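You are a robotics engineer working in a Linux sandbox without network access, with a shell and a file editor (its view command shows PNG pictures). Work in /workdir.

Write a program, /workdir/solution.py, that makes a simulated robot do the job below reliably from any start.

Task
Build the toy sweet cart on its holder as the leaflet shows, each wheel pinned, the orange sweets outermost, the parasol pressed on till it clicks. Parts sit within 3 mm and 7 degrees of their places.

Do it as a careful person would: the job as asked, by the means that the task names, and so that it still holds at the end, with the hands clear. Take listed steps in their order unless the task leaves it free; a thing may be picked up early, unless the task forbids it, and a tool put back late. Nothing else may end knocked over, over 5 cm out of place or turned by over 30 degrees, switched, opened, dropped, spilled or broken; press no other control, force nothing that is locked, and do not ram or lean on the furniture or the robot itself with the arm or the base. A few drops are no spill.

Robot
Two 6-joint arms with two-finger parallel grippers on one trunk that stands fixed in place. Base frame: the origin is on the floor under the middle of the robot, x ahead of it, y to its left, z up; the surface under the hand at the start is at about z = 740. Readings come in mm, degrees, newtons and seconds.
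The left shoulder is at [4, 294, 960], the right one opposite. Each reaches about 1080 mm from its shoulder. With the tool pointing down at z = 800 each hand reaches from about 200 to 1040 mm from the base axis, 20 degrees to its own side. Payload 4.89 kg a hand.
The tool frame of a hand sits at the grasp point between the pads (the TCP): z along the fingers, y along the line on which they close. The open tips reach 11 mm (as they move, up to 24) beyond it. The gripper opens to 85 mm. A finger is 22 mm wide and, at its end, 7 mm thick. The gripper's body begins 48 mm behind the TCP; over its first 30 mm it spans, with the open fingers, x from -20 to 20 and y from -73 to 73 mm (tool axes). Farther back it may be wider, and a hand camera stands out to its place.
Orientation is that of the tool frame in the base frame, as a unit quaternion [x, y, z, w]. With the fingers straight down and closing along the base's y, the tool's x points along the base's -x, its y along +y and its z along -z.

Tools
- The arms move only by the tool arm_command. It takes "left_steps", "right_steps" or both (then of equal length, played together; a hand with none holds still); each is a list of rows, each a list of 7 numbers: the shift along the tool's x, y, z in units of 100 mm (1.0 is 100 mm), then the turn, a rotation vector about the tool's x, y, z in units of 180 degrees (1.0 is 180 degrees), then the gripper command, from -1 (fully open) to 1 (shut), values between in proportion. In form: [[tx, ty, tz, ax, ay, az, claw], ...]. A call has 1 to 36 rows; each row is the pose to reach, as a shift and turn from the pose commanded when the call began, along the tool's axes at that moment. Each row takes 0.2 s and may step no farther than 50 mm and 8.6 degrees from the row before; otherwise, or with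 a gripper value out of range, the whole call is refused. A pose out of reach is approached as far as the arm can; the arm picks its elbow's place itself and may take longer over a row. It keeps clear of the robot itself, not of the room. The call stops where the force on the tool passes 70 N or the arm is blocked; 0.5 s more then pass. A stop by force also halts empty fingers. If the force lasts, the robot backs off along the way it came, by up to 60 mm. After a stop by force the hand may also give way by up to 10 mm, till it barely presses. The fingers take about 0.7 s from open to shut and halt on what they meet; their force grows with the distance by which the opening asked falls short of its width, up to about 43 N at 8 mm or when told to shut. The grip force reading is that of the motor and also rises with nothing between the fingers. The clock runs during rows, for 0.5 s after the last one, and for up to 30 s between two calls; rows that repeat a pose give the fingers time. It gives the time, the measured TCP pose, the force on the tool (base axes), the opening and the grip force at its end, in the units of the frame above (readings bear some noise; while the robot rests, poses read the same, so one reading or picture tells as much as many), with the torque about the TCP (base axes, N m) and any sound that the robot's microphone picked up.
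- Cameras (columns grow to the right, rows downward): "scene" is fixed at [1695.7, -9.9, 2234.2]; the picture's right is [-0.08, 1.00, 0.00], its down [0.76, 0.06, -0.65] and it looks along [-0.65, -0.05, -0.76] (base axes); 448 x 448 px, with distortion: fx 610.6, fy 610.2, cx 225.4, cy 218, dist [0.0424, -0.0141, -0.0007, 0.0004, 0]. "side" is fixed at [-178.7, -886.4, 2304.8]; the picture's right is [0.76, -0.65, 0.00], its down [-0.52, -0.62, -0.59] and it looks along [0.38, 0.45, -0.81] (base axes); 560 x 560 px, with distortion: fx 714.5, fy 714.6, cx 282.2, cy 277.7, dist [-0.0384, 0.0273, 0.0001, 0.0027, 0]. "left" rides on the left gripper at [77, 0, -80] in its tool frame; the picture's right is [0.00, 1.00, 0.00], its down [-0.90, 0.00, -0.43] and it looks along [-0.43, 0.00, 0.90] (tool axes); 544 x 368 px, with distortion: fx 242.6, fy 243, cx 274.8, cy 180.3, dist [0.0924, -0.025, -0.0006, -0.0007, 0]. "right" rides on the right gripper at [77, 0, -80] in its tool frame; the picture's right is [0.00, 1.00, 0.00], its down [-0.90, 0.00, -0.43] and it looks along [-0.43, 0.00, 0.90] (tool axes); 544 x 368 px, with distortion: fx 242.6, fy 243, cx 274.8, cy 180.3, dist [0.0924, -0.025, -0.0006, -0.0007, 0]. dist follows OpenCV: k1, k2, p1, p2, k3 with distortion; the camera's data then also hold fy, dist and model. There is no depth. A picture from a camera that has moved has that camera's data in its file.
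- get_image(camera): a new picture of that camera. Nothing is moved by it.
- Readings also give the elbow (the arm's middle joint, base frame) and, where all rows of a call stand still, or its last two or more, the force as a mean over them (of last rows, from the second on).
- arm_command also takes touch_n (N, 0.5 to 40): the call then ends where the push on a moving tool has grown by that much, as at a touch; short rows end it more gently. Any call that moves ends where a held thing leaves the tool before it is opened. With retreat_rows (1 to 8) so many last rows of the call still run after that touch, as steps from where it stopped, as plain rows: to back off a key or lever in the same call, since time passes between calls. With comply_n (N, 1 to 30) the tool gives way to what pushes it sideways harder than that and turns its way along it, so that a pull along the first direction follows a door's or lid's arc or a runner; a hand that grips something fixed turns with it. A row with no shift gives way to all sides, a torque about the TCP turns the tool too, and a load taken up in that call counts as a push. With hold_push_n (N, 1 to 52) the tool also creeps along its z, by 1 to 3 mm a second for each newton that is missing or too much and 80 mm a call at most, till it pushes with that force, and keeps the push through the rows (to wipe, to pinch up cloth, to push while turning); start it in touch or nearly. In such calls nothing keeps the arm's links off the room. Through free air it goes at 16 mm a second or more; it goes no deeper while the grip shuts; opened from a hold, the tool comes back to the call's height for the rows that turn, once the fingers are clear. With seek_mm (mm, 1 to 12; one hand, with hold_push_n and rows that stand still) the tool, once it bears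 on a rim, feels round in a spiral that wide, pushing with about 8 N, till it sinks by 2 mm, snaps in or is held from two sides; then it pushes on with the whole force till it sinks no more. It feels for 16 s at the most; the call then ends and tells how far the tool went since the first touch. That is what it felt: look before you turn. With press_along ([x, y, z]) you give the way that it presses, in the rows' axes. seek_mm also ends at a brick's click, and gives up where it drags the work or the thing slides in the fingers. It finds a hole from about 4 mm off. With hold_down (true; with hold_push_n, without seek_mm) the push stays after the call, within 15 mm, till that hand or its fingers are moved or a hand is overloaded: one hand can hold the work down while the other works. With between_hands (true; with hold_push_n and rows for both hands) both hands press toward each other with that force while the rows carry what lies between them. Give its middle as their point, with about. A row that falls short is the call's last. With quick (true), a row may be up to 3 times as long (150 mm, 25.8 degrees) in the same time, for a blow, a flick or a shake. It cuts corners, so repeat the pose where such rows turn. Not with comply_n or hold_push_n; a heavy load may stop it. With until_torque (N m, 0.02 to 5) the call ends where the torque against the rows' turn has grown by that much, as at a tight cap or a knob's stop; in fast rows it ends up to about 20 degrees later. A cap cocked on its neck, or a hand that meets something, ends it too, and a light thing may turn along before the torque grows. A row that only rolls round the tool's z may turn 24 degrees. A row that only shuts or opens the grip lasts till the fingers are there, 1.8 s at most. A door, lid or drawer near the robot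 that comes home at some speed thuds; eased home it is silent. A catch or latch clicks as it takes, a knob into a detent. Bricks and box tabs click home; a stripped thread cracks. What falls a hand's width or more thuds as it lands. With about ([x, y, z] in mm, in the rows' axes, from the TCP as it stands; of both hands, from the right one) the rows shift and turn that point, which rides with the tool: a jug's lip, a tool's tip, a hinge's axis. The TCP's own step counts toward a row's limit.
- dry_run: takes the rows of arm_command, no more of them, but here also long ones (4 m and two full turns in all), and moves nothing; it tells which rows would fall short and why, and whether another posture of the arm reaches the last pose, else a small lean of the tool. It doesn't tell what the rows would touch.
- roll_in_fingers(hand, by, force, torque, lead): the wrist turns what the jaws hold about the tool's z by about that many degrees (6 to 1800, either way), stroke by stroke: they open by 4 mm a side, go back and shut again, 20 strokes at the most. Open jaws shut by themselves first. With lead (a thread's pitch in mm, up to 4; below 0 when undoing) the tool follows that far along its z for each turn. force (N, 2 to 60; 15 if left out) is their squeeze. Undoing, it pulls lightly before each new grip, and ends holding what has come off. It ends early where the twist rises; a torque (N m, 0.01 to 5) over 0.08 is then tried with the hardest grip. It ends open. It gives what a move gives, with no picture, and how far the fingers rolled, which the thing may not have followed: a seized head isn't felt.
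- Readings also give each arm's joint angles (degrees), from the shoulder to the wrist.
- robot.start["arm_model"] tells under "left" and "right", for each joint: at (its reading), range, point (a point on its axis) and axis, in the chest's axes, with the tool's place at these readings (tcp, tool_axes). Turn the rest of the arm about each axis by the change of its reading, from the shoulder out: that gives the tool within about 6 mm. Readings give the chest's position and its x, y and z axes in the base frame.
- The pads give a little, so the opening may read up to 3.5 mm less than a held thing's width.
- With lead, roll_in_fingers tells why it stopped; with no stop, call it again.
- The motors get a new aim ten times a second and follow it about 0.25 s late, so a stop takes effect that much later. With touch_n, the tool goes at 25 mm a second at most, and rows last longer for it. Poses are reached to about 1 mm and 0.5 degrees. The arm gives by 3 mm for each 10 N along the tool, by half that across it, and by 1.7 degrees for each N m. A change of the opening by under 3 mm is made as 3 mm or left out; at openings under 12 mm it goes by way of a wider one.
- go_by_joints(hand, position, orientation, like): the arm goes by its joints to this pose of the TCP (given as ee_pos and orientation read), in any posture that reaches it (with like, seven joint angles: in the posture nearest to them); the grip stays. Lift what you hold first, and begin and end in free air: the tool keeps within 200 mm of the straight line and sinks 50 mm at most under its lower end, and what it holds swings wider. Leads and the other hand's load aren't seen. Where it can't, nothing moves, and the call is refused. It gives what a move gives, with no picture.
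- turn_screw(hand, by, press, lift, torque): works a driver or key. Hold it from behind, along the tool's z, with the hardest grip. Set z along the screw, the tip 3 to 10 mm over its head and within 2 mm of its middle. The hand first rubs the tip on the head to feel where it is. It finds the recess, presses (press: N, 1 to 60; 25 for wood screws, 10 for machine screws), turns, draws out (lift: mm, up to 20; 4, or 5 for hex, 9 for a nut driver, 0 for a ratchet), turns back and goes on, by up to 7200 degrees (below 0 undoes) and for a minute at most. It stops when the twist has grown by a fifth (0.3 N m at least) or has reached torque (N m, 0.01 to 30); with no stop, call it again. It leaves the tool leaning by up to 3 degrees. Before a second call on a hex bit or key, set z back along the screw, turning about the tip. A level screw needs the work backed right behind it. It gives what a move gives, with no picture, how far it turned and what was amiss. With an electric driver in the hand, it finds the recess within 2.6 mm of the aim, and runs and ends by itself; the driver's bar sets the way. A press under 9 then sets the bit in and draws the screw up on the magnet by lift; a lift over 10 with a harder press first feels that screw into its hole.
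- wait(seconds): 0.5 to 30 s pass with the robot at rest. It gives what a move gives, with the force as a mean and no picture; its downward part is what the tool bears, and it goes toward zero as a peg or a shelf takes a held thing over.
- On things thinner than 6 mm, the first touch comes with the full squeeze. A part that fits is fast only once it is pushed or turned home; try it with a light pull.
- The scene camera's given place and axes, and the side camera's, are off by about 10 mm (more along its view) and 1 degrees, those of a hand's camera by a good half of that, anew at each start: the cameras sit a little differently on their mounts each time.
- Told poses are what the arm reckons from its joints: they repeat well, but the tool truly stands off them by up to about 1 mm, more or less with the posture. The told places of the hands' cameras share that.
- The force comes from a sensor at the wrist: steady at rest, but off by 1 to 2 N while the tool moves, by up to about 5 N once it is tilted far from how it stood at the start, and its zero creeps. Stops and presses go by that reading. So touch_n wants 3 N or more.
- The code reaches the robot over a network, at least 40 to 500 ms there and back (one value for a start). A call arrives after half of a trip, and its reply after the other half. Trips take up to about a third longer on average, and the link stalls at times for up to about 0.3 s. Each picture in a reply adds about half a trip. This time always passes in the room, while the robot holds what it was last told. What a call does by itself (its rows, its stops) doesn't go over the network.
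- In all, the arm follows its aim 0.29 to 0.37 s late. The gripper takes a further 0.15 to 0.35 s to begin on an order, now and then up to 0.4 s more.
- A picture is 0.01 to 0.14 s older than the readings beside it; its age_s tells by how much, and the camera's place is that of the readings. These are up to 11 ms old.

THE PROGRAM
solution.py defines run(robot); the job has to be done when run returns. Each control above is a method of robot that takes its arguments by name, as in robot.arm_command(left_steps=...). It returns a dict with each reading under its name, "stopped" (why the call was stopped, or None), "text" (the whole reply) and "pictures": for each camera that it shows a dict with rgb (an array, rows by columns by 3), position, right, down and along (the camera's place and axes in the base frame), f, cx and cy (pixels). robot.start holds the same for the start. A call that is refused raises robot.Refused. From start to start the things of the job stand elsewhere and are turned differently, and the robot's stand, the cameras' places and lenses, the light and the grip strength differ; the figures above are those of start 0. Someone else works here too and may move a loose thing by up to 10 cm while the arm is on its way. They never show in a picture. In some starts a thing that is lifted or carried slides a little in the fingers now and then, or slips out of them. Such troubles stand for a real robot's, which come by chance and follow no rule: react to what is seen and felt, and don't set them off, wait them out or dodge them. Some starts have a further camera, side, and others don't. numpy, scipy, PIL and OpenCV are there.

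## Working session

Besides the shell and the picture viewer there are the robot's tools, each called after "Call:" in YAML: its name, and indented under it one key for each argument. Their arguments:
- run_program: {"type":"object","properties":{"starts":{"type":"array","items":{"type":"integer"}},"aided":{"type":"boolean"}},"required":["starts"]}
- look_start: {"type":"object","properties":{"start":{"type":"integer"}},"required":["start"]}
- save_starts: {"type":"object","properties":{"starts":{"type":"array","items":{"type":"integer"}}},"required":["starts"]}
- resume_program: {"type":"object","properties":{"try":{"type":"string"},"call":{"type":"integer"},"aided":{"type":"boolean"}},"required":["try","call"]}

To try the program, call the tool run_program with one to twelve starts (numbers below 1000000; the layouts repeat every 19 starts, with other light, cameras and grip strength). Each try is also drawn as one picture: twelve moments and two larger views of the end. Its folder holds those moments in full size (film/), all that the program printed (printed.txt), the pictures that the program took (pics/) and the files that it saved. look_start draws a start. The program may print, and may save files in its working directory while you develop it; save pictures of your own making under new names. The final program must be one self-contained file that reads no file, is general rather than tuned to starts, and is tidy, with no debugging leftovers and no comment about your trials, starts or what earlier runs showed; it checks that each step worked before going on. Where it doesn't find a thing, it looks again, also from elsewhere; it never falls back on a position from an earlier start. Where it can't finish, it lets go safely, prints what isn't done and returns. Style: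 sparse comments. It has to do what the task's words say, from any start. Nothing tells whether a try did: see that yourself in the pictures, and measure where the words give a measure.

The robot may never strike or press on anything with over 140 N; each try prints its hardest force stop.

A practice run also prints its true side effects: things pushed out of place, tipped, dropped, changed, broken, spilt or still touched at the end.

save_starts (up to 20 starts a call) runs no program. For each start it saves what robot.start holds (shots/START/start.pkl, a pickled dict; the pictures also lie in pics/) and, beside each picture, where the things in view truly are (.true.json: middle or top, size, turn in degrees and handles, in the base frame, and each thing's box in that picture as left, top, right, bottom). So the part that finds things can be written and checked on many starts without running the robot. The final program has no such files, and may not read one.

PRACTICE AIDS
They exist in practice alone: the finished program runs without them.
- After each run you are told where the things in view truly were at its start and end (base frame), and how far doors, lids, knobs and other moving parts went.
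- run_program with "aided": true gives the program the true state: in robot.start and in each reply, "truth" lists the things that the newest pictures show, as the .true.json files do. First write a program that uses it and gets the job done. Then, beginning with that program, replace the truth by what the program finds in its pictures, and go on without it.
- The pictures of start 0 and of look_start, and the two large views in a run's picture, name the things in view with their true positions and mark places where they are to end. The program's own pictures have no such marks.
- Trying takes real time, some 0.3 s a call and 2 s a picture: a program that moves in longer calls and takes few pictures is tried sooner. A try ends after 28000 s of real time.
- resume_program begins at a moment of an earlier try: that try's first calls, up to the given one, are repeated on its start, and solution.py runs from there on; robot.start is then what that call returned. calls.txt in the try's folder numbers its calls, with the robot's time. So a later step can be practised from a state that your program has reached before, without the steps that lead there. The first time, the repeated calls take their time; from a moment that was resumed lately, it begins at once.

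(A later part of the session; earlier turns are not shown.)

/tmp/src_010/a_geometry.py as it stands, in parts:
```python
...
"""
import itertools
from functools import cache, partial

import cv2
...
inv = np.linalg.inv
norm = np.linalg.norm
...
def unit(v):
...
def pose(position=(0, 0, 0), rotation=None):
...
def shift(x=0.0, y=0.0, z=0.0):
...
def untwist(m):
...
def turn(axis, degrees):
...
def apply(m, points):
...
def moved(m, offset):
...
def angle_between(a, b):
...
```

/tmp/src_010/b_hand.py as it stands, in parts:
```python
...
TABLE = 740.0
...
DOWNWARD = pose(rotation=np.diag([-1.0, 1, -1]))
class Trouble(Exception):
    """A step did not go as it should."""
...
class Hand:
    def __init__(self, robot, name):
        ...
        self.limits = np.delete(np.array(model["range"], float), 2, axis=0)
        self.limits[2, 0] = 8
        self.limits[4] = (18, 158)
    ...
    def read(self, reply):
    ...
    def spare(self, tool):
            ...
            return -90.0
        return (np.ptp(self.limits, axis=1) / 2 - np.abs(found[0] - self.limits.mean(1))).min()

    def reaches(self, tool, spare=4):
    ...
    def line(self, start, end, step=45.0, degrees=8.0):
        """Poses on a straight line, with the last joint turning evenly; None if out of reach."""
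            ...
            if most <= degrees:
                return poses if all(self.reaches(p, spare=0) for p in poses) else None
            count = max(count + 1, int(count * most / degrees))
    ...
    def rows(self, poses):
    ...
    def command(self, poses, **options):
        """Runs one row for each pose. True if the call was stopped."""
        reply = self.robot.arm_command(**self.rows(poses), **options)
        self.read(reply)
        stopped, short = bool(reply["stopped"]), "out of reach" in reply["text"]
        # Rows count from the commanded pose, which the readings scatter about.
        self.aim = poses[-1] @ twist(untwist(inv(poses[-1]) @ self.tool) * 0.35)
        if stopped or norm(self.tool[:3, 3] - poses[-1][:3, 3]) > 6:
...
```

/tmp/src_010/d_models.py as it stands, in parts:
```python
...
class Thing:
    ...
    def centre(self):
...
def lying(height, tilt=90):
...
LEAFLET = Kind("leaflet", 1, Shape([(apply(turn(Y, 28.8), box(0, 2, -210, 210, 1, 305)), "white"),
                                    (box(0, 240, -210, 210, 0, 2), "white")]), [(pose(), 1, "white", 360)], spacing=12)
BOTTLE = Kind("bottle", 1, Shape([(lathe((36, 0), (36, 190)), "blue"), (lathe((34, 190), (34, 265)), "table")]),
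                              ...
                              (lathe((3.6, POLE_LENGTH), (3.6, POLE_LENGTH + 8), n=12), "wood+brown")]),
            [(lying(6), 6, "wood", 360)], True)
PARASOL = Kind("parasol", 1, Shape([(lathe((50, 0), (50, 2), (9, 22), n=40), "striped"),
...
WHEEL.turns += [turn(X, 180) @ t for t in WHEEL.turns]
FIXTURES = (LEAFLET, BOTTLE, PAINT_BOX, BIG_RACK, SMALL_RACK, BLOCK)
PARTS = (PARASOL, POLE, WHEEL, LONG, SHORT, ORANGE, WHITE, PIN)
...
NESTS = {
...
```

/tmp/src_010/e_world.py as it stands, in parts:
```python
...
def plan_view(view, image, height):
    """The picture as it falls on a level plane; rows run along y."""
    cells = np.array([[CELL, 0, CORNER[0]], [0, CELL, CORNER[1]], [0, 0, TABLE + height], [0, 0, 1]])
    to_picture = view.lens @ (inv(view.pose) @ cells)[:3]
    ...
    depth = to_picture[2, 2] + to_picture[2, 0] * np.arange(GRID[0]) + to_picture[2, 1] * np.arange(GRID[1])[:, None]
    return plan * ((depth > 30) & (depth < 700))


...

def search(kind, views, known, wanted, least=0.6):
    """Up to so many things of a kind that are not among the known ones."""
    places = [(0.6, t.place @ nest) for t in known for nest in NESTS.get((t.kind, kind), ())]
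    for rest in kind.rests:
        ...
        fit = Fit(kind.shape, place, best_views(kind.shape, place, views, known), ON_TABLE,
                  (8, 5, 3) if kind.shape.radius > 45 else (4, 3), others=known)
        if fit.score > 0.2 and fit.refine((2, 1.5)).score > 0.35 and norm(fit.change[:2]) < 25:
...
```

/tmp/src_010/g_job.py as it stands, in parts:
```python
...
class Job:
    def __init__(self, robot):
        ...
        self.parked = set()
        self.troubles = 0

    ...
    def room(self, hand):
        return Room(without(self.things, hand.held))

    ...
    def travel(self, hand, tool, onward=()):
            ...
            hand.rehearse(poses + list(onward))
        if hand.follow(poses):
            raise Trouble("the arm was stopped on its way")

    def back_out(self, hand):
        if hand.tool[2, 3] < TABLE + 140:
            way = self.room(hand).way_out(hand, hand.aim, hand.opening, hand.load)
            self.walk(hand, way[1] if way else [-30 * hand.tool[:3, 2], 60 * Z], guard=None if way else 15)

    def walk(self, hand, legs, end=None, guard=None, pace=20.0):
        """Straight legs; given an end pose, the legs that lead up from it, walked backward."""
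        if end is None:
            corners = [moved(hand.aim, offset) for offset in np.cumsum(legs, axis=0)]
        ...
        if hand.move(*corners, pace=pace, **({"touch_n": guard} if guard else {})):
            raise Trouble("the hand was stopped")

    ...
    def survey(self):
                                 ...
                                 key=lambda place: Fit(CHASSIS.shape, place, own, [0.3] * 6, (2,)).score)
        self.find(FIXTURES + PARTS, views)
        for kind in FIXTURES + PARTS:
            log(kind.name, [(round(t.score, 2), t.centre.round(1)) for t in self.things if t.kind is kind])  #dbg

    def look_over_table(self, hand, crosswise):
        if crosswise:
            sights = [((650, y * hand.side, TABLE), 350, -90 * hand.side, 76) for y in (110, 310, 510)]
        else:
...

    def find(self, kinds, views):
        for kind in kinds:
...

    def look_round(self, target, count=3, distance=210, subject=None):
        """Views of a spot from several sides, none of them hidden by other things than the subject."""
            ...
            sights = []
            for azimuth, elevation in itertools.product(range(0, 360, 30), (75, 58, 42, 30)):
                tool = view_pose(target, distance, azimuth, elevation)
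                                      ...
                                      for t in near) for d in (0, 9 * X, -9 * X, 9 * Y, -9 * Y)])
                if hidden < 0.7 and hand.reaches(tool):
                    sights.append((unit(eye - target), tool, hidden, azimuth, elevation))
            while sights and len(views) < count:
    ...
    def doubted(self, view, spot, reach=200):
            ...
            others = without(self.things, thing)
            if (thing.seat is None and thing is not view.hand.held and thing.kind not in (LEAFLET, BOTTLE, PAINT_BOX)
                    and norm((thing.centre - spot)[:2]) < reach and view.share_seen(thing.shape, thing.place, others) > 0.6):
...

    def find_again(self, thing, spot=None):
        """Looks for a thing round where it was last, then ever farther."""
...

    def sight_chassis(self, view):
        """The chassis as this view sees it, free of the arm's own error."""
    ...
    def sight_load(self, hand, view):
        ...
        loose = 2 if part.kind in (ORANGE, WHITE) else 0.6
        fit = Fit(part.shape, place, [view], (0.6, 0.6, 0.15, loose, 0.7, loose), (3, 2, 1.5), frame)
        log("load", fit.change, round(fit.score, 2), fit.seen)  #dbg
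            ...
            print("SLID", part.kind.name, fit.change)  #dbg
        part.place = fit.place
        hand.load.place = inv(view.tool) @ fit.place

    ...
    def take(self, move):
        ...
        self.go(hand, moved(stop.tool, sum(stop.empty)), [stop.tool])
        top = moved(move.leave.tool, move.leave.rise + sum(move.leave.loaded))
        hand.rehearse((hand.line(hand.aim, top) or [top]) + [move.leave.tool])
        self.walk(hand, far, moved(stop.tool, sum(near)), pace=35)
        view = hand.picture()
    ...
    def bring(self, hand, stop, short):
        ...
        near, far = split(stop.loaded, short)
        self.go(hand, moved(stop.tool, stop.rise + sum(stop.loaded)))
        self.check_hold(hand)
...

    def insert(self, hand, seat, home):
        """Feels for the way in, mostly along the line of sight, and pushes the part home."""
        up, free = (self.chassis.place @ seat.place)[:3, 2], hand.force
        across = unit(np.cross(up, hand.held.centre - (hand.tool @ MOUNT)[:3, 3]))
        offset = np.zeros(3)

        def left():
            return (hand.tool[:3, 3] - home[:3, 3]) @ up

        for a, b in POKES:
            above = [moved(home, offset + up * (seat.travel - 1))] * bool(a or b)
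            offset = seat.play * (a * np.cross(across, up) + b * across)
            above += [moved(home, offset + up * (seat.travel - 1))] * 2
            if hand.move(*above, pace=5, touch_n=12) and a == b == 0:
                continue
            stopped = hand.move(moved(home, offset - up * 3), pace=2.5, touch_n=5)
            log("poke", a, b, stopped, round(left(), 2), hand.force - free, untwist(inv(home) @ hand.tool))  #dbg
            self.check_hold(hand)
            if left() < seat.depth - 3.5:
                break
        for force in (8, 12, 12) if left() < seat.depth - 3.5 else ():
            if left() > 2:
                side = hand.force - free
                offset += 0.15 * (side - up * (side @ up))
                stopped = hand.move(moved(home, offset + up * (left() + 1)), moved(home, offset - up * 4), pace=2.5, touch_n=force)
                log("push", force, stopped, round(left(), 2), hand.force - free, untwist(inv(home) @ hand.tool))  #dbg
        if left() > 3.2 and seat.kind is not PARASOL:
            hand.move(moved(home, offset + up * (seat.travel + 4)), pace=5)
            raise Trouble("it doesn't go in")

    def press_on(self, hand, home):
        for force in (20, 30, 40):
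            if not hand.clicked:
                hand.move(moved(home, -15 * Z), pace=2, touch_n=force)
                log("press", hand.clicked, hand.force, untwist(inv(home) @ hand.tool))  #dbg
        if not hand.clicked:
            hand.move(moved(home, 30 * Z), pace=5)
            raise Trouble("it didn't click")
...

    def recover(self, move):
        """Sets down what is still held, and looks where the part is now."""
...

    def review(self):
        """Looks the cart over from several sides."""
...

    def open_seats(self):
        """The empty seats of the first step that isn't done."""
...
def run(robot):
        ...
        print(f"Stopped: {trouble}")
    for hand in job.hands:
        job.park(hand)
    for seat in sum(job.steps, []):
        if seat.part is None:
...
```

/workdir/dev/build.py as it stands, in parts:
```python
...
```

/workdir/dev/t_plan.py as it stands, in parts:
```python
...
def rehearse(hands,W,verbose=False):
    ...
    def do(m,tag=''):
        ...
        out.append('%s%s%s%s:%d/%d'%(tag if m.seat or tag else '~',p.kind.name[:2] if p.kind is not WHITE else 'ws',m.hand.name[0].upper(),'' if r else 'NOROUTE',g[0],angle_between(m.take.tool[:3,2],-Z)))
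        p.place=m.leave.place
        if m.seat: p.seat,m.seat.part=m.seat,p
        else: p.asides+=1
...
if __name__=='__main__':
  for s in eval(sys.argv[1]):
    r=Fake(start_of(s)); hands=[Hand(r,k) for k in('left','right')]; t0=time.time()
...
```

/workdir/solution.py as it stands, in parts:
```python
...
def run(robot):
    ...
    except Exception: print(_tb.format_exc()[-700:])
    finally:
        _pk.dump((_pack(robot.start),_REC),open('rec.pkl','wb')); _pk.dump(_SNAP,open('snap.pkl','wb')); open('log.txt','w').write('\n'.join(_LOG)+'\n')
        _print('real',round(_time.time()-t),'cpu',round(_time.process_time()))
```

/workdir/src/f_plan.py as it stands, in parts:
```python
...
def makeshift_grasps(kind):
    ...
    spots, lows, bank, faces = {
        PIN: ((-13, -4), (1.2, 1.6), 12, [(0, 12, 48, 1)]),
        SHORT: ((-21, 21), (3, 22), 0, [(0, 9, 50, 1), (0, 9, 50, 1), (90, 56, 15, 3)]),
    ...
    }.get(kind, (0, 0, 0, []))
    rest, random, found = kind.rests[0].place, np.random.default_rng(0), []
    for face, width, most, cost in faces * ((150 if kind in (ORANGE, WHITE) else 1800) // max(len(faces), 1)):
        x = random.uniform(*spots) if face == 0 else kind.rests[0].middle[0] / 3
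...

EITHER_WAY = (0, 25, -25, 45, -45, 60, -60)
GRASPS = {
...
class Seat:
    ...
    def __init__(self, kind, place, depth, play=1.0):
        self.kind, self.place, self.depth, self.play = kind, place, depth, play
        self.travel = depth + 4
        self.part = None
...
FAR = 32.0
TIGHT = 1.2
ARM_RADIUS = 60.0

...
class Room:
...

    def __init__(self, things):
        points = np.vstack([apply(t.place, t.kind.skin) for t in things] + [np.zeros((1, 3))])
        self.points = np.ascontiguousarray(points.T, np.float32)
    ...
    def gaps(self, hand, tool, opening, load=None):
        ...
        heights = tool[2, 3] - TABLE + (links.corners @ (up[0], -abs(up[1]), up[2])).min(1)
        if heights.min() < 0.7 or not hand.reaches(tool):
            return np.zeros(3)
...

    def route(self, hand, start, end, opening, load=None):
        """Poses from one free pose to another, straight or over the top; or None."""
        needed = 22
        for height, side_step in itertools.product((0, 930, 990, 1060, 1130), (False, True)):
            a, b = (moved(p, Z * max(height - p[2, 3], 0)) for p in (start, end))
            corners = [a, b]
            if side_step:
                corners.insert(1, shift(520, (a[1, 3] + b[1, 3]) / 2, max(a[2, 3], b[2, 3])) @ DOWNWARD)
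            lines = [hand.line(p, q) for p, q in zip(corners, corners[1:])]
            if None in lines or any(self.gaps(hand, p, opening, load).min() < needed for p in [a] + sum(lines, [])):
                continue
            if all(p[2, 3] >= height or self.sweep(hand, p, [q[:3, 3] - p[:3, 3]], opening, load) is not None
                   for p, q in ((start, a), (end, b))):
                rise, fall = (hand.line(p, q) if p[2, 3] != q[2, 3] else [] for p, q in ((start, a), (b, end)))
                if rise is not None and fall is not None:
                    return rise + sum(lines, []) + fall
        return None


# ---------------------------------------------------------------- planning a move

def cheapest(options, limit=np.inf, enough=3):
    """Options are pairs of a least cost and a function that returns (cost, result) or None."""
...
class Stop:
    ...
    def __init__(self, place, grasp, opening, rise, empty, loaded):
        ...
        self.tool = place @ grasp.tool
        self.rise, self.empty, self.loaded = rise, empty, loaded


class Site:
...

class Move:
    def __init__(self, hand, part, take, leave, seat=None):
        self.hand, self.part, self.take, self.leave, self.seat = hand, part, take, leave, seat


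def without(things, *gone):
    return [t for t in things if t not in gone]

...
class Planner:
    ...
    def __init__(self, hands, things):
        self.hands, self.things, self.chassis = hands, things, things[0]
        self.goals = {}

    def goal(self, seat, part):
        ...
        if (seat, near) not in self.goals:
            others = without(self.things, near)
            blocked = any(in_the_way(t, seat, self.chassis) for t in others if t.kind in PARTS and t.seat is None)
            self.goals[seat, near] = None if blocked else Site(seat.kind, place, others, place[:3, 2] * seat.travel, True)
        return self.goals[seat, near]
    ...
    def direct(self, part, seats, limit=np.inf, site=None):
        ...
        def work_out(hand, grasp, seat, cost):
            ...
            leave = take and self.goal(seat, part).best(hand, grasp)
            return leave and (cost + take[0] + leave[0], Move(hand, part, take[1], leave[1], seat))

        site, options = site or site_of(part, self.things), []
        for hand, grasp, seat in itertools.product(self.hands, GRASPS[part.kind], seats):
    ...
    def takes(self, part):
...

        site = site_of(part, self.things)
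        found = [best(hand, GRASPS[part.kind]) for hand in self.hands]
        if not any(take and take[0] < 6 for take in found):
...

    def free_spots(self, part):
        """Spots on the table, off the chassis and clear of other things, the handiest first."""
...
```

```bash
cd /workdir; export OMP_NUM_THREADS=1 OPENBLAS_NUM_THREADS=1; python3 - <<'E'
import re
def sub(f,a,b,n=1):
    s=open(f).read(); assert s.count(a)>=1,(f,a); open(f,'w').write(s.replace(a,b) if n==0 else s.replace(a,b,n))
sub('src/e_world.py','''    """The picture as it falls on a level plane; rows run along y."""
''','''    """The picture as it falls on a level plane, fading with distance and slant; rows run along y."""
''')
sub('src/e_world.py','''    return plan * ((depth > 30) & (depth < 700))
''','''    steepness = (view.pose[2, 3] - TABLE - height) / np.maximum(depth, 150) ** 2
    return plan * ((depth > 30) & (depth < 700)) * np.clip(steepness * 400, 0.2, 1)
''')
sub('src/e_world.py','''(8, 5, 3) if kind.shape.radius > 45 else (4, 3)''','''(8, 5, 3) if kind.shape.radius > 40 else (4, 3)''')
sub('src/d_models.py','''            [(lying(6), 6, "wood", 360)], True)''','''            [(lying(6), 6, "wood", 360), (shift(z=8), 80, "wood+brown", 0)], True)''')
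E
dev/par.sh dev/t_find2.py "0[01][08]_*" | sed 's/bottle [^;]*\]//'; dev/par.sh dev/t_find2.py "range(19)"| sed 's/bottle [^;]*\]//'
```

```text
008_start12 white sweet [1.35 1.28] | [0.64] 15
008_start2 parasol [0.71] | []; pole [1.02] | [0.74] 16
010_start21 white sweet [1.31 1.26] | [0.5]; pin [1.06 0.96 0.87 0.66] | [] 16
010_start23 ; white sweet [1.27] | [0.55] 16
010_start26 white sweet [1.28 1.24] | [0.59] 16
010_start32 pole [1.06] | [0.51]; short board [1.08 1.01] | [0.74]; white sweet [1.28 1.23] | [0.58] 16
008_start17 ; pole [0.84] | [0.71] 16
008_start9 ; pole [0.91] | [0.84] 16
010_start22 ; white sweet [1.35 1.31] | [0.64] 16
010_start24  16
010_start30 ; pole [0.88] | [0.86]; white sweet [1.29 1.19] | [0.56] 16
010_start36  16
0 white sweet [1.33 1.12] | [0.57] 18
2 parasol [0.71] | []; pole [0.94] | [0.75] 17
4  17
6 ; pole [0.89] | [0.79] 16
8 big rack [1.31] | [0.5]; pole [1.04] | [0.8]; pin [1.19 1.11 1.1  0.72] | [] 16
10 ; pole [0.94] | [0.77] 16
12 ; short board [1.05 0.97] | [0.62]; white sweet [1.33 1.25] | [0.61] 14
14  15
16 leaflet [] | [1.08];  14
18 ; white sweet [1.3  1.19] | [0.52] 13
1 ; white sweet [1.33 1.33] | [0.55] 18
3 ; white sweet [1.33 1.24] | [0.77] 16
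5 short board [1.19 1.05] | [0.52] 17
7  17
9 ; pole [0.89] | [0.86]; white sweet [1.33 1.21] | [0.58] 16
11 white sweet [1.3  1.18] | [0.55] 16
13 white sweet [1.29 1.25] | [0.54] 15
15 short board [1.11 1.1 ] | [0.64]; white sweet [1.34 1.26] | [0.66] 14
17 ; pole [0.9] | [0.68] 15
```

```bash
cd /workdir; export OMP_NUM_THREADS=1 OPENBLAS_NUM_THREADS=1; cat > dev/ed.py <<'E'
def sub(f,a,b):
    f='/workdir/src/'+f; s=open(f).read(); assert s.count(a)==1,(f,s.count(a),a); open(f,'w').write(s.replace(a,b))
def span(f,a,z,b):
    """replace from the start of a up to (not including) z"""
    f='/workdir/src/'+f; s=open(f).read(); assert s.count(a)==1,(f,s.count(a),a); i=s.index(a); j=s.index(z,i+len(a)) if z else len(s); open(f,'w').write(s[:i]+b+s[j:])
E
python3 - <<'E'
exec(open('dev/ed.py').read())
sub('d_models.py','''[(lying(6), 6, "wood", 360), (shift(z=8), 80, "wood+brown", 0)], True)''','''[(lying(6), 6, "wood", 360)], True)''')
# hand
sub('b_hand.py','self.limits[2, 0] = 8','self.limits[2, 0] = 12')
sub('b_hand.py','''        return (np.ptp(self.limits, axis=1) / 2 - np.abs(found[0] - self.limits.mean(1))).min()''',
'''        left = np.ptp(self.limits, axis=1) / 2 - np.abs(found[0] - self.limits.mean(1))
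        return (left * (1, 1, 0.5, 1, 1, 1)).min()''')
sub('b_hand.py','''        reply = self.robot.arm_command(**self.rows(poses), **options)
''','''        try:
            reply = self.robot.arm_command(**self.rows(poses), **options)
        except self.robot.Refused as refusal:
            raise Trouble(f"a move was refused: {refusal}") from None
''')
sub('b_hand.py','''                return poses if all(self.reaches(p, spare=0) for p in poses) else None''','''                return poses if all(self.reaches(p, 0) for p in poses) else None''')
# plan
sub('f_plan.py','PIN: ((-13, -4), (1.2, 1.6), 12, [(0, 12, 48, 1)]),','PIN: ((-13, -4), (1.2, 1.6), 5, [(0, 12, 48, 1)]),')
sub('f_plan.py','''EITHER_WAY = ''','''def end_to_end_grasps():
    """For a pin that lies across the only way to it."""
    rest, found = PIN.rests[0].place, []
    for lean, skew, roll in itertools.product((20, 35, 45, 52, 58, 64), (0, 5, -5, 10, -10), (0, 180)):
        for way in (1, -1):
            tool = over(-way * max(lean - 45, 0) / 8, 1.2, way * lean, 0, 30) @ turn(Z, roll)
            tool = shift(8) @ turn(Z, skew) @ shift(-10) @ turn(Z, 90) @ tool
            found.append(Grasp(inv(rest) @ tool, 30, 3 + abs(skew) / 5, False, 31))
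    return found


EITHER_WAY = ''')
sub('f_plan.py','''    rest, random, found = kind.rests[0].place, np.random.default_rng(0), []
''','''    rest, random = kind.rests[0].place, np.random.default_rng(0)
    found = end_to_end_grasps() if kind is PIN else []
''')
sub('f_plan.py','self.travel = depth + 4','self.travel = depth + 7')
sub('f_plan.py','''    def __init__(self, things):
        points = np.vstack''','''    def __init__(self, things, spare=4):
        self.spare = spare
        points = np.vstack''')
sub('f_plan.py','if heights.min() < 0.7 or not hand.reaches(tool):','if heights.min() < 0.7 or not hand.reaches(tool, self.spare):')
span('f_plan.py','''    def route(self''','''

# ---------------------------------------------------------------- planning a move''','''    def route(self, hand, start, end, opening, load=None):
        """Poses from one free pose to another, straight or over the top; or None."""
        def lifted(tool, height, pulls):
            inward = unit((hand.base - tool[:3, 3]) * (1, 1, 0))
            for pull in pulls:
                leg = Z * max(height - tool[2, 3], 0) + inward * pull
                if not leg.any() or self.sweep(hand, tool, [leg], opening, load) is not None:
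                    return moved(tool, leg)
            return None

        for pulls, height in itertools.product(((0, 50, 110), (-90, 0), (160, 0)), (0, 930, 990, 1060, 1130)):
            a, b = lifted(start, height, pulls), lifted(end, height, pulls)
            if a is None or b is None:
                continue
            rise, fall = ([] if np.array_equal(p, q) else hand.line(p, q) for p, q in ((start, a), (b, end)))
            midway = shift(520, (a[1, 3] + b[1, 3]) / 2, max(a[2, 3], b[2, 3])) @ DOWNWARD
            for corners in () if rise is None or fall is None else ([a, b], [a, midway, b]):
                lines = [hand.line(p, q) for p, q in zip(corners, corners[1:])]
                if None not in lines and all(self.gaps(hand, p, opening, load).min() >= ROOMY for p in [a] + sum(lines, [])):
                    return rise + sum(lines, []) + fall
        return None
''')
sub('f_plan.py','''TIGHT = 1.2
''','''ROOMY = 22.0
TIGHT = 1.2
''')
sub('f_plan.py','''        self.rise, self.empty, self.loaded = rise, empty, loaded
''','''        self.rise, self.empty, self.loaded = rise, empty, loaded
        self.top = moved(self.tool, rise + sum(loaded))
''')
sub('f_plan.py','''class Move:
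    def __init__(self, hand, part, take, leave, seat=None):
        self.hand, self.part, self.take, self.leave, self.seat = hand, part, take, leave, seat
''','''class Move:
    """Takes a part to a seat, or aside, or to where it pushes another part along."""

    def __init__(self, hand, part, take, leave, seat=None, pushed=None, push=None):
        self.hand, self.part, self.take, self.leave = hand, part, take, leave
        self.seat, self.pushed, self.push = seat, pushed, push
''')
sub('f_plan.py','''        self.goals = {}
''','''        self.loose = [t for t in things if t.kind in PARTS and t.seat is None]
        self.goals, self.sites = {}, {}

    def site(self, part):
        if part not in self.sites:
            self.sites[part] = site_of(part, self.things)
        return self.sites[part]

    def linked(self, part, hand, take, leave):
        """Whether there is a way from the one stop to the other."""
        load = Thing(part.kind, take.grasp.load)
        return self.site(part).room.route(hand, take.top, leave.top, take.grasp.width, load) is not None
''')
sub('f_plan.py','''            others = without(self.things, near)
            blocked = any(in_the_way(t, seat, self.chassis) for t in others if t.kind in PARTS and t.seat is None)
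''','''            others = without(self.things, near)
            blocked = any(in_the_way(t, seat, self.chassis) for t in without(self.loose, near))
''')
sub('f_plan.py','''            return leave and (cost + take[0] + leave[0], Move(hand, part, take[1], leave[1], seat))

        site, options = site or site_of(part, self.things), []''','''            if leave and self.linked(part, hand, take[1], leave[1]):
                return cost + take[0] + leave[0], Move(hand, part, take[1], leave[1], seat)
            return None

        site, options = site or self.site(part), []''')
sub('f_plan.py','''        site = site_of(part, self.things)
        found = [best''','''        site = self.site(part)
        found = [best''')
span('f_plan.py','''    def free_spots(self, part):''',None,'''    def free_spots(self, part, shunned):
        """Spots on the table, off the chassis and clear of other things, the handiest first."""
        grid = np.stack(np.meshgrid(np.arange(-180, 200, 20), np.arange(-480, 481, 20)), -1).reshape(-1, 2)
        grid = grid[np.abs(grid).max(1) > 150 + part.shape.radius] + self.chassis.place[:2, 3]
        clear = cKDTree(self.site(part).room.points[:2].T).query(grid)[0] - part.shape.radius
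        worth = np.minimum(clear, 70) - 0.1 * norm(grid - part.centre[:2], axis=1) - 1000 * (clear < 12)
        worth -= 0.15 * np.abs(grid[:, 1] - self.chassis.place[1, 3]) + 0.3 * np.maximum(440 - grid[:, 0], 0)
        for thing in shunned:
            worth -= np.maximum(200 + part.shape.radius - norm(grid - thing.centre[:2], axis=1), 0)
        while worth.max() > -500:
            spot = grid[worth.argmax()]
            worth[norm(grid - spot, axis=1) < 90] = -1000
            yield spot

    def aside(self, part, seats=(), takes=None, shunned=()):
        """The cost and the move that sets a part down where it is easy to take to one of the seats."""
        best, others = None, without(self.things, part)
        for k, spot in enumerate(itertools.islice(self.free_spots(part, shunned), 8)):
            takes = self.takes(part) if takes is None else takes
            if not takes or (best is not None and best[0] < takes[0][0] + 5 + 2 * k + 7 * bool(seats)):
                break
            rest = part.kind.rests[0]
            for yaw in range(0, rest.period or 1, 45):
                site = Site(part.kind, shift(*spot, TABLE) @ turn(Z, yaw) @ rest.place, others)
                leaves = [(cost + leave[0], Move(hand, part, take, leave[1])) for cost, hand, take in takes
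                          for leave in [site.best(hand, take.grasp)] if leave]
                if leaves:
                    cost, move = min(leaves, key=lambda leave: leave[0])
                    limit = np.inf if best is None else best[0]
                    onward = self.direct(part, seats, limit - cost, site) if seats else (0,)
                    if onward and cost + onward[0] < limit and self.linked(part, move.hand, move.take, move.leave):
                        best = cost + onward[0], move
        return best

    def bare_takes(self, part):
        return Planner(self.hands, without(self.things, *without(self.loose, part))).takes(part)

    def unblocking_move(self, part):
        """Sets aside a loose part that makes this one hard to take; or None."""
        def room_left(things):
            gaps = Room(things).sweep(hand, stop.tool, stop.empty, stop.opening)
            return 0 if gaps is None else gaps.min()

        cost = min((take[0] for take in self.takes(part)), default=np.inf)
        for bare_cost, hand, stop in self.bare_takes(part) if cost > 8 else ():
            for blocker in sorted(without(self.loose, part), key=lambda t: norm(t.centre - part.centre))[:6]:
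                if bare_cost < cost - 4 and blocker.asides < 3 and room_left([blocker]) < min(room_left([]) - 0.5, 6):
                    takes = [take for take in self.takes(blocker) if take[0] < cost - 2]
                    found = self.aside(blocker, takes=takes, shunned=[part])
                    if found:
                        return found[1]
        return None

    def strokes(self, part, room):
        """Where a long board may start and how it may move to push a part into the open; the best first."""
        def openness(spot):
            return min(room.tree.query((*spot[:2], TABLE + 60))[0], 50) + 0.5 * norm((spot - self.chassis.centre)[:2])

        heart, found = apply(part.place, part.shape.core).mean(0), []
        for yaw, side, reach in itertools.product(range(0, 360, 10), (1, -1), (4, 10, 20)):
            frame = shift(*heart[:2], TABLE + 1.5) @ turn(Z, yaw)
            behind = (apply(inv(frame) @ part.place, part.shape.points)[:, 1] * side).max() + 7.5
            start = frame @ shift(LONG.shape.points[:, 0].max() - reach, side * behind)
            for slant in np.radians((0, 25, 50)) if room.gap_round(LONG.shape, start) > 2 else ():
                for length in range(10, 91, 10):
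                    push = frame[:3, :3] @ (-np.sin(slant), -side * np.cos(slant), 0) * length
                    if min(room.gap_round(LONG.shape, moved(start, push)), room.gap_round(part.shape, moved(part.place, push))) < 2:
                        break
                    gain = openness(heart + push * (1 - slant / 3)) - openness(heart)
                    found += [(gain + min(reach, 10) / 2, start, push)] * int(gain > 8)
        return sorted(found, key=lambda stroke: -stroke[0])

    def raking_move(self, part):
        """Pushes a part out from under the cart with the end of a long board; or None."""
        ends = [grasp for grasp in GRASPS[LONG] if abs(grasp.tool[0, 3]) > 45]
        for board in (t for t in without(self.loose, part) if t.kind is LONG):
            room, others = Room(without(self.things, board, part)), without(self.things, board)
            takes = [(hand, take[1]) for hand, grasp in itertools.product(self.hands, ends)
                     for take in [self.site(board).best(hand, grasp)] if take and take[0] < 8]
            for _, start, push in self.strokes(part, room)[:400] if takes else ():
                for (hand, take), flip in itertools.product(takes, LONG.turns):
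                    grasp, load = take.grasp, Thing(LONG, take.grasp.load)
                    tool = start @ flip @ grasp.tool
                    if room.sweep(hand, moved(tool, push), [-push], grasp.width, load) is None:
                        continue
                    way_in = Room(others).way_out(hand, tool, grasp.width, load)
                    if way_in and room.way_out(hand, moved(tool, push), grasp.width, load):
                        leave = Stop(start @ flip, grasp, take.opening, np.zeros(3), way_in[1], way_in[1])
                        if self.linked(board, hand, take, leave):
                            return Move(hand, board, take, leave, pushed=part, push=push)
        return None

    def freeing_move(self, part, seats):
        """A move toward getting a part out of a tight place; or None."""
        buried = norm(part.centre - self.chassis.centre) < 150 and (len(part.failures) % 4 == 3 or not self.bare_takes(part))
        move = self.raking_move(part) if buried else self.unblocking_move(part)
        found = None if move else self.aside(part, seats) or self.aside(part)
        return found[1] if found else move

    def next_move(self, seats):
        """The best move toward filling one of the seats: straight there, or making way for that."""
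        parts = [t for t in self.loose if any(seat.kind is t.kind for seat in seats)]
        best = None
        for part in sorted(parts, key=lambda t: norm(t.centre - self.chassis.centre))[::-1]:
            best = self.direct(part, seats, best[0] if best else np.inf) or best
        for part in parts if best is None or best[0] > 15 else ():
            found = self.aside(part, seats)
            if found and (best is None or found[0] < best[0] + 3 - 4 * part.asides):
                best = found
                break
        if best:
            return (best[0] > 15 and self.unblocking_move(best[1].part)) or best[1]
        stuck = (self.freeing_move(part, seats) for part in parts if not self.takes(part))
        return next(filter(None, stuck), None) or self.clearing_move(parts, seats)

    def clearing_move(self, parts, seats):
        """Sets aside the loose part that is nearest to one of these parts or seats."""
        spots = [t.centre for t in parts] + [apply(self.chassis.place, seat.place[:3, 3]) for seat in seats]
        away = {t: min(norm(t.centre - spot) + 999 * np.array_equal(t.centre, spot) for spot in spots) - t.shape.radius
                for t in self.loose if t.asides < 3}
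        for blocker in sorted((t for t in away if away[t] < 150), key=away.get):
            found = self.aside(blocker, shunned=without(parts, blocker) + [self.chassis])
            if found:
                return found[1]
        return None

    def early_move(self, steps):
        """A move for a part that is in the way of a wheel, or that would be shut in by its turn."""
        needs = []
        for part in self.loose:
            if part.asides or norm(part.centre - self.chassis.centre) > 230:
                continue
            k = next(k for k, seats in enumerate(steps) if any(seat.kind is part.kind for seat in seats))
            earlier = [seat for seats in steps[:k + 1] for seat in seats if seat.part is None]
            gone = {seat.kind for seats in steps[:k] for seat in seats}
            later = Planner(self.hands, [t for t in self.things if t.seat or t.kind not in gone]
                            + [Thing(seat.kind, self.chassis.place @ seat.place) for seat in earlier]).takes(part)
            blocks = any(in_the_way(part, seat, self.chassis) for seat in earlier if seat.kind is WHEEL)
            if blocks or not later or later[0][0] > 4:
                now = min((take[0] for take in self.takes(part)), default=np.inf)
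                if blocks or not later or later[0][0] > now + 1.5:
                    needs.append((now, part, [seat for seat in steps[k] if seat.part is None]))
        moves = (self.freeing_move(part, seats) for _, part, seats in sorted(needs, key=lambda need: need[0]))
        return next(filter(None, moves), None)
''')
s=open('dev/t_plan.py').read()
s=s.replace("        p.place=m.leave.place\n","        if m.pushed: out.append('RAKE%s'%(m.push.round(),)); m.pushed.place=moved(m.pushed.place,m.push*.8); m2=Planner(hands,W).aside(p,takes=[(0,m.hand,m.take)],shunned=[m.pushed]); m=m2[1]\n        p.place=m.leave.place\n")
s=s.replace("for s in eval(sys.argv[1]):","for s in list(eval(sys.argv[1]))[int(sys.argv[2])::2] if len(sys.argv)>2 else eval(sys.argv[1]):")
open('dev/t_plan.py','w').write(s)
E
dev/par.sh dev/t_plan.py "[14,7,18,8,15,16]"
```

```text
14 ^wsR:16/19 ^loL:6/40 ^loL:21/19 RAKE[ 52. -74.   0.] ^piR:8/35 whR:25/24 whL:26/24 whL:25/25 whR:25/44 piL:7/51 piR:8/37 ~piR:6/51 piR:7/45 ~piL:7/44 piL:7/51 shL:21/0 shL:7/0 orL:13/19 orR:17/20 wsR:17/0 wsR:16/0 loL:21/0 loL:5/19 poR:32/0 paR:32/0 84
18 ^orR:14/54 ^piL:8/60 ^piL:4/57 whL:7/25 whR:21/25 whL:24/25 whR:25/25 piL:7/52 piL:6/51 piR:7/51 piR:6/45 shL:14/0 shL:20/0 orL:16/20 orR:16/19 wsR:9/0 wsR:7/0 loL:21/0 loL:8/0 poR:32/0 paR:32/0 51
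15 whR:22/24 whR:25/25 whL:14/24 whL:25/25 piR:8/52 ~piR:7/47 piR:7/51 ~piR:8/0 piL:7/52 ~piL:8/0 piL:7/51 shL:14/0 ~shL:10/41 shR:21/19 orR:12/20 wsL:15/0 wsL:17/0 orL:4/40 loL:8/0 loL:8/0 poR:32/0 paR:32/0 28
7 ^whR:21/0 whR:11/25 whR:8/25 whL:25/24 whR:25/24 piL:8/51 piR:4/52 ~loL:11/54 ~piL:9/52 piL:7/52 ~piR:7/0 piR:7/52 shL:21/0 shL:21/19 orR:15/19 orR:16/19 wsR:16/0 wsL:9/19 loL:21/0 loL:21/0 poR:32/0 paR:32/0 38
8 ^orL:17/0 ^wsL:5/50 whL:20/24 whL:12/25 whR:23/25 whR:8/28 piR:5/37 piR:7/37 ~piR:8/0 piL:7/51 ~piR:8/0 piL:7/51 shL:16/0 shL:21/0 orL:16/19 orR:13/19 wsR:16/19 wsR:5/40 loL:21/0 loR:9/19 poR:32/0 paR:32/14 31
16 ^whR:11/44 ^wsR:13/44 ^shL:12/54 whL:8/25 whL:15/25 whL:14/28 whR:14/29 piL:8/44 piL:8/37 ~piR:8/0 piR:7/52 ~piR:8/25 piL:7/52 shL:19/0 shL:21/0 orR:17/19 orR:17/19 wsR:13/0 wsL:12/0 loL:9/0 loL:21/0 poR:32/0 paR:32/0 48
```

```bash
cd /workdir; export OMP_NUM_THREADS=1 OPENBLAS_NUM_THREADS=1; python3 - <<'E'
exec(open('dev/ed.py').read())
f='g_job.py'
sub('a_geometry.py','import itertools\n','import itertools\nfrom contextlib import suppress\n')
sub('e_world.py','def search(kind, views, known, wanted, least=0.6):','def search(kind, views, known, wanted, least):')
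sub(f,'return Room(without(self.things, hand.held))','return Room(without(self.things, hand.held), spare=0)')
span(f,'    def back_out(self, hand):','    def walk(','''    def back_out(self, hand):
        room = self.room(hand)
        if hand.tool[2, 3] < TABLE + 140 or room.gaps(hand, hand.aim, hand.opening, hand.load).min() < TIGHT:
            way = room.way_out(hand, hand.aim, hand.opening, hand.load)
            inward = unit((hand.base - hand.aim[:3, 3]) * (1, 1, 0))
            self.walk(hand, way[1] if way else [-30 * hand.aim[:3, 2], 50 * Z + 30 * inward], guard=None if way else 12)

''')
sub(f,'''        self.find(FIXTURES + PARTS, views)
''','''        for kind in FIXTURES + PARTS:
            self.things += search(kind, views, self.things, kind.count, 0.6 if kind in BYSTANDERS else 0.8)
        for kind in without(FIXTURES, *BYSTANDERS) + list(PARTS):
            for _ in range(self.missing(kind)):
                (self.find_anywhere if kind in PARTS else self.hunt)(Thing(kind, pose()), views)
''')
sub(f,'log(kind.name, [(round(t.score, 2), t.centre','log(kind.name, [(round(getattr(t, "score", 0), 2), t.centre')
sub('d_models.py','FIXTURES = (LEAFLET, BOTTLE, PAINT_BOX, BIG_RACK, SMALL_RACK, BLOCK)','BYSTANDERS = (LEAFLET, BOTTLE, PAINT_BOX)\nFIXTURES = BYSTANDERS + (BIG_RACK, SMALL_RACK, BLOCK)')
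sub(f,'thing.kind not in (LEAFLET, BOTTLE, PAINT_BOX)','thing.kind not in BYSTANDERS')
span(f,'    def find(self, kinds, views):','    def look_round(','')
sub(f,'''                if hidden < 0.7 and hand.reaches(tool):
''','''                low = tool[2, 3] < TABLE + 150 and norm((target - self.chassis.centre)[:2]) > 200
                if hidden < 0.7 and not low and hand.reaches(tool):
''')
sub(f,'''            for azimuth, elevation in itertools.product(range(0, 360, 30), (75, 58, 42, 30)):''','''            for azimuth, elevation in itertools.product(range(0, 360, 30), (75, 58, 42, 30)) * 1 if False else itertools.product(range(0, 360, 30), (75, 58, 42, 30)):''')
sub(f,''' itertools.product(range(0, 360, 30), (75, 58, 42, 30)) * 1 if False else''','')
span(f,'    def find_again(self','    def sight_chassis(','''    def find_again(self, thing):
        """Looks for a thing round where it was last, then ever farther. Returns the views."""
        spot = np.r_[thing.centre[:2], TABLE + 15]
        self.things = without(self.things, thing)
        holders = [t for t in self.things if (t.kind, thing.kind) in NESTS and overlap(t, thing) > 0.01]
        views = []
        for count, distance in ((3, 240), (4, 300)):
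            views += self.look_round(spot, count, distance)
            for holder in holders:
                for found in search(holder.kind, views, without(self.things, holder), 1, 0.7):
                    holder.place = found.place
            if self.claim(thing, views, 0.8) or self.claim_seated(thing, views) or self.hunt(thing, views):
                return views
        self.find_anywhere(thing)
        return views

    def find_anywhere(self, thing, views=()):
        views = list(views) or [view for hand in self.hands for k in (0, 1) for view in self.look_over_table(hand, k)]
        for spots in ((), ((90, 0), (-90, 0)), ((0, -70), (0, 70)), ((150, 0), (-180, 0), (0, -270), (0, 270))):
            for x, y in spots:
                views += self.look_round(apply(self.chassis.place, (x, y, 10)), 3, 250)
            if self.claim(thing, views, 0.8) or self.claim_seated(thing, views) or self.hunt(thing, views):
                return

    def hunt(self, thing, views):
        """Takes a closer look at whatever might be the thing. True if it is found."""
        guesses = search(thing.kind, views, self.things, 2, 0.45)
        return any(self.claim(thing, self.look_round(guess.centre, 3, 250), 0.68) for guess in guesses)

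    def claim(self, thing, views, least):
        for found in search(thing.kind, views, self.things, 1, least):
            log("found", thing.kind.name, found.centre, found.score)  #dbg
            thing.place = found.place
            self.things.append(thing)
        return thing in self.things

    def claim_seated(self, thing, views):
        """True if the thing has dropped into one of its seats."""
        for seat in self.open_seats():
            there = Thing(seat.kind, self.chassis.place @ seat.place)
            if seat.kind is thing.kind is not PARASOL and sum(
                    self.in_seat(there, view) > 0.45 for view in best_views(there.shape, there.place, views, self.things, 3)) > 1:
                thing.place, thing.seat, seat.part = there.place, seat, thing
                self.things.append(thing)
                return True
        return False

''')
sub('e_world.py','''    places = [(0.6, t.place @ nest)''','''    if not views:
        return []
    places = [(0.6, t.place @ nest)''')
span(f,'''        fit = Fit(part.shape, place, [view], (0.6, 0.6, 0.15, loose''','''        part.place = fit.place
        hand.load.place''','''        fit, *slid = (Fit(part.shape, moved(place, -drop * Z), [view], (0.6, 0.6, 0.15, loose, 0.7, loose), (3, 2, 1.5), frame)
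                      for drop in (0, 3, 6))
        log("load", fit.change, round(fit.score, 2), fit.seen, [round(f.score, 2) for f in slid])  #dbg
        slid = max(slid, key=lambda fit: fit.score)
        if slid.score > max(fit.score + 0.15, 0.45) and slid.seen > 30:
            fit, hand.gripped = slid, inv(view.tool) @ slid.place
            log("SLID", part.kind.name, fit.place[:3, 3] - place[:3, 3])  #dbg
''')
sub(f,'''        top = moved(move.leave.tool, move.leave.rise + sum(move.leave.loaded))
        hand.rehearse((hand.line(hand.aim, top) or [top]) + [move.leave.tool])
''','''        hand.rehearse((hand.line(hand.aim, move.leave.top) or [move.leave.top]) + [move.leave.tool])
''')
sub(f,'self.go(hand, moved(stop.tool, stop.rise + sum(stop.loaded)))','self.go(hand, stop.top)')
span(f,'    def insert(self','    def press_on(','''    def insert(self, hand, seat, home):
        """Feels for the way in, mostly along the line of sight, and pushes the part home."""
        def left():
            return (hand.tool[:3, 3] - home[:3, 3]) @ up

        def poke(offset):
            above = [moved(hand.aim, up * (seat.travel - 1 - left())), *[moved(home, offset + up * (seat.travel - 1))] * 2]
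            if not hand.move(*above, pace=5, touch_n=12):
                hand.move(moved(home, offset - up * 5), pace=2.5, touch_n=5)
            log("poke", offset, round(left(), 2), hand.force - free, untwist(inv(home) @ hand.tool))  #dbg
            self.check_hold(hand)
            return left(), offset

        up, free = (self.chassis.place @ seat.place)[:3, 2], hand.force
        across = unit(np.cross(up, hand.held.centre - (hand.tool @ MOUNT)[:3, 3]))
        levels = []
        for a, b in POKES:
            levels.append(poke(seat.play * (a * np.cross(across, up) + b * across)))
            # A part that has slid down in the fingers meets both the rim and the bottom early.
            slide = np.clip(max(level for level, _ in levels) - seat.depth, 0, 5.5)
            lowest, offset = min(levels, key=lambda level: level[0])
            if lowest < seat.depth - 3.5 + slide:
                break
        if left() > lowest + 2:
            poke(offset)
        for force in (8, 12, 12) if left() < seat.depth - 3.5 + slide else ():
            if left() > 2:
                side = hand.force - free
                offset = offset + 0.15 * (side - up * (side @ up))
                hand.move(moved(home, offset + up * (left() + 1)), moved(home, offset - up * 5), pace=2.5, touch_n=force)
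                log("push", force, round(left(), 2), hand.force - free, untwist(inv(home) @ hand.tool))  #dbg
        # Within a deep seat, a part that has slid is home without having met the rim.
        if left() > max(3.2 + slide, min(seat.depth - 6, 6.5)) and seat.kind is not PARASOL:
            hand.move(moved(home, offset + up * (seat.travel + 2)), pace=5)
            raise Trouble("it doesn't go in")

''')
span(f,'    def recover(self, move):','    def review(self):','''    def rake(self, move):
        hand, stop, pushed = move.hand, move.leave, move.pushed
        self.walk(hand, self.bring(hand, stop, 40), stop.tool, guard=6, pace=5)
        stopped = hand.move(moved(stop.tool, move.push), pace=2.5, touch_n=6)
        way = hand.tool[:3, 3] - stop.tool[:3, 3]
        log("rake", stopped, way, hand.force)  #dbg
        self.walk(hand, [-5 * unit(move.push)], pace=5)
        pushed.place = moved(pushed.place, way * (1, 1, 0))
        pushed.failures.append(None)
        self.put_away(move, [pushed])
        self.find_again(pushed)

    def put_away(self, move, shunned=()):
        self.back_out(move.hand)
        found = Planner(self.hands, self.things).aside(move.part, takes=[(0, move.hand, move.take)], shunned=shunned)
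        self.set_down(move.hand, found[1].leave if found else move.take)

    def release(self, hand):
        """Lowers what is held till it touches, and lets go."""
        if hand.holds():
            hand.move(moved(hand.aim, Z * (TABLE + 12 - hand.aim[2, 3])), pace=5, touch_n=4)
        if hand.held is not None:
            hand.held.place = hand.tool @ hand.load.place
            hand.held, hand.load = None, None
            hand.grip(hand.grasp.width + 10)

    def recover(self, move):
        """Sets down what is still held, and looks where things are now."""
        if move.hand.holds():
            with suppress(Trouble):
                self.put_away(move)
        self.release(move.hand)
        if move.part.seat is None and move.part in self.things:
            views = self.find_again(move.part)
            for thing in {thing for view in views for thing in self.doubted(view, move.part.centre)}:
                self.find_again(thing)
        if move.pushed in self.things:
            self.find_again(move.pushed)

    def carry_out(self, move):
        log("MOVE", move.part.kind.name, move.hand.name, "seat" if move.seat else "rake" if move.pushed else "aside",  #dbg
            (move.part.centre - self.chassis.place[:3, 3]).round(), (move.leave.place[:3, 3] - self.chassis.place[:3, 3]).round(),  #dbg
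            round(angle_between(move.take.tool[:3, 2], -Z)), round(angle_between(move.leave.tool[:3, 2], -Z)))  #dbg
        self.moves += 1
        if self.moves > 70:
            raise Trouble("too many things went wrong")
        try:
            if not self.take(move):
                return
            if move.seat:
                self.mount(move.hand, move.leave, move.seat)
            elif move.pushed:
                self.rake(move)
            else:
                self.set_down(move.hand, move.leave)
        except Trouble as trouble:
            print(f"The {move.part.kind.name}: {trouble}.")
            move.part.failures.append((move.hand, move.take.grasp))
            self.recover(move)

''')
sub(f,'self.troubles = 0','self.moves = 0')
sub(f,'''    def open_seats(self):''','''    def clear_off(self):
        for hand in self.hands:
            with suppress(Trouble):
                self.release(hand)
        for hand in self.hands * 2:
            with suppress(Trouble):
                self.park(hand)

    def open_seats(self):''')
span(f,'''    for hand in job.hands:
        job.park(hand)''','''    for seat in sum(job.steps''','''    finally:
        job.clear_off()
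''')
sub(f,'''        if hand.follow(poses):
            raise Trouble("the arm was stopped on its way")''','''        if hand.follow(poses):
            raise Trouble("the arm was stopped on its way" if hand.holds() or not hand.held else "it slipped out")''')
sub(f,'''            raise Trouble("the hand was stopped")''','''            raise Trouble("the hand was stopped" if hand.holds() or not hand.held else "it slipped out")''')
E
python3 dev/build.py; python3 -c "import ast;ast.parse(open('solution.py').read())"; grep -n "def build" -A22 src/g_job.py
```

```text
500:    def build(self):
501-        self.survey()
502-        while move := Planner(self.hands, self.things).early_move(self.steps):
503-            self.carry_out(move)
504-        while seats := self.open_seats():
505-            for kind in {seat.kind for seat in seats}:
506-                if self.missing(kind):
507-                    self.find_anywhere(Thing(kind, pose()))
508-            move = Planner(self.hands, self.things).next_move(seats)
509-            if move is None:
510-                raise Trouble(f"no way to fit a {seats[0].kind.name}")
511-            self.carry_out(move)
512-            if not self.open_seats():
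513-                self.review()
514-
515-
516-def run(robot):
517-    job = Job(robot)
518-    try:
519-        job.build()
520-    except Trouble as trouble:
521-        print(f"Stopped: {trouble}")
522-    finally:
```

```bash
cd /workdir; export OMP_NUM_THREADS=1 OPENBLAS_NUM_THREADS=1; python3 - <<'E'
exec(open('dev/ed.py').read())
f='g_job.py'
sub('f_plan.py','if t.kind in PARTS and t.seat is None]\n        self.goals','if t.kind in PARTS and (t.seat is None or t.seat.part is not t)]\n        self.goals')
span(f,'    def build(self):','''

def run(robot):''','''    def take_stock(self, kinds):
        """Looks afresh for the loose parts of some kinds, and for whatever has moved near them."""
        for hand in self.hands:
            hand.barred.clear()
        for part in [t for t in self.things if t.kind in kinds and t.seat is None]:
            part.asides = 0
            self.look_about(part)

    def build(self):
        self.survey()
        while move := Planner(self.hands, self.things).early_move(self.steps):
            self.carry_out(move)
        impasses = 0
        while seats := self.open_seats():
            kinds = {seat.kind for seat in seats}
            for kind in kinds:
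                if self.missing(kind):
                    self.find_anywhere(Thing(kind, pose()))
            if move := Planner(self.hands, self.things).next_move(seats):
                self.carry_out(move)
            elif (impasses := impasses + 1) < 3:
                self.take_stock(kinds)
            else:
                raise Trouble(f"no way to fit a {seats[0].kind.name}")
            if not self.open_seats():
                self.review()
''')
sub(f,'''            views = self.find_again(move.part)
            for thing in {thing for view in views for thing in self.doubted(view, move.part.centre)}:
                self.find_again(thing)
''','''            self.look_about(move.part)
''')
sub(f,'''    def find_anywhere(self''','''    def look_about(self, part):
        """Finds a part again, and also the things near it that are no longer where they were."""
        views = self.find_again(part)
        for thing in {thing for view in views for thing in self.doubted(view, part.centre)}:
            self.find_again(thing)

    def find_anywhere(self''')
E
python3 dev/build.py; python3 -c "import ast;ast.parse(open('solution.py').read())"; dev/par.sh dev/t_plan.py "[0,1,6,10,9,12]" | cut -c1-330
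```

```text
0 ^wsL:12/0 ^orR:13/0 ^shR:6/19 ^shR:13/55 whR:25/24 whL:25/25 whL:25/25 whR:14/28 piR:7/37 piR:8/44 piR:8/37 ~piL:8/0 piL:7/51 shR:21/0 shR:21/0 orR:17/19 orR:16/19 wsL:16/0 wsL:8/55 loL:21/0 loL:7/20 poR:32/0 paR:32/0 80
6 ^orR:16/0 ^shL:9/0 ^piL:7/43 whL:25/24 whL:25/25 whR:13/28 whR:7/28 piR:7/45 piR:7/51 piR:7/52 ~piL:6/52 piL:7/45 shL:16/0 shL:21/0 orR:16/19 orL:16/19 wsR:17/0 wsR:17/19 loL:10/0 loL:18/20 poR:32/0 paR:32/0 69
9 ^piL:6/50 whL:15/25 whR:17/24 whL:11/25 whL:26/25 piL:7/44 piR:4/37 piL:7/45 ~piR:8/0 piR:7/45 shL:17/20 shR:11/20 orR:17/19 orR:17/19 wsR:9/19 wsR:15/19 loL:21/0 loL:22/0 poR:32/0 paR:32/14 19
1 ^wsR:16/0 ^orL:12/19 ^piL:7/55 whR:24/25 whR:25/25 whL:25/24 whL:18/25 piL:7/44 ~piR:5/25 piR:6/52 ~piL:7/2 piL:7/52 ~piR:7/50 piL:7/52 shL:21/0 shL:14/0 orR:16/19 orL:16/19 wsR:16/0 wsR:16/0 loL:21/0 loR:9/0 poR:32/19 paR:32/0 70
10 ^whL:9/45 ^piR:3/58 whL:8/25 whR:9/24 whR:26/24 whL:8/28 piR:7/52 piR:8/51 ~piR:9/52 piL:7/52 ~piR:8/0 piL:7/52 shL:21/0 shL:21/0 orL:16/20 wsR:10/0 orL:11/54 ~wsR:5/65 wsR:16/19 loL:8/0 loL:21/0 poR:32/0 paR:32/15 43
12 ^wsR:11/0 ^orL:13/39 whR:19/24 whR:25/25 whR:25/24 whL:7/25 piL:6/51 piR:7/44 ~piR:2/13 piR:7/52 ~piR:8/0 piL:6/52 shL:9/0 shL:20/20 orL:8/19 orL:8/19 wsR:16/0 wsL:11/0 loL:8/0 loL:8/0 poR:32/0 paR:32/14 26
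```

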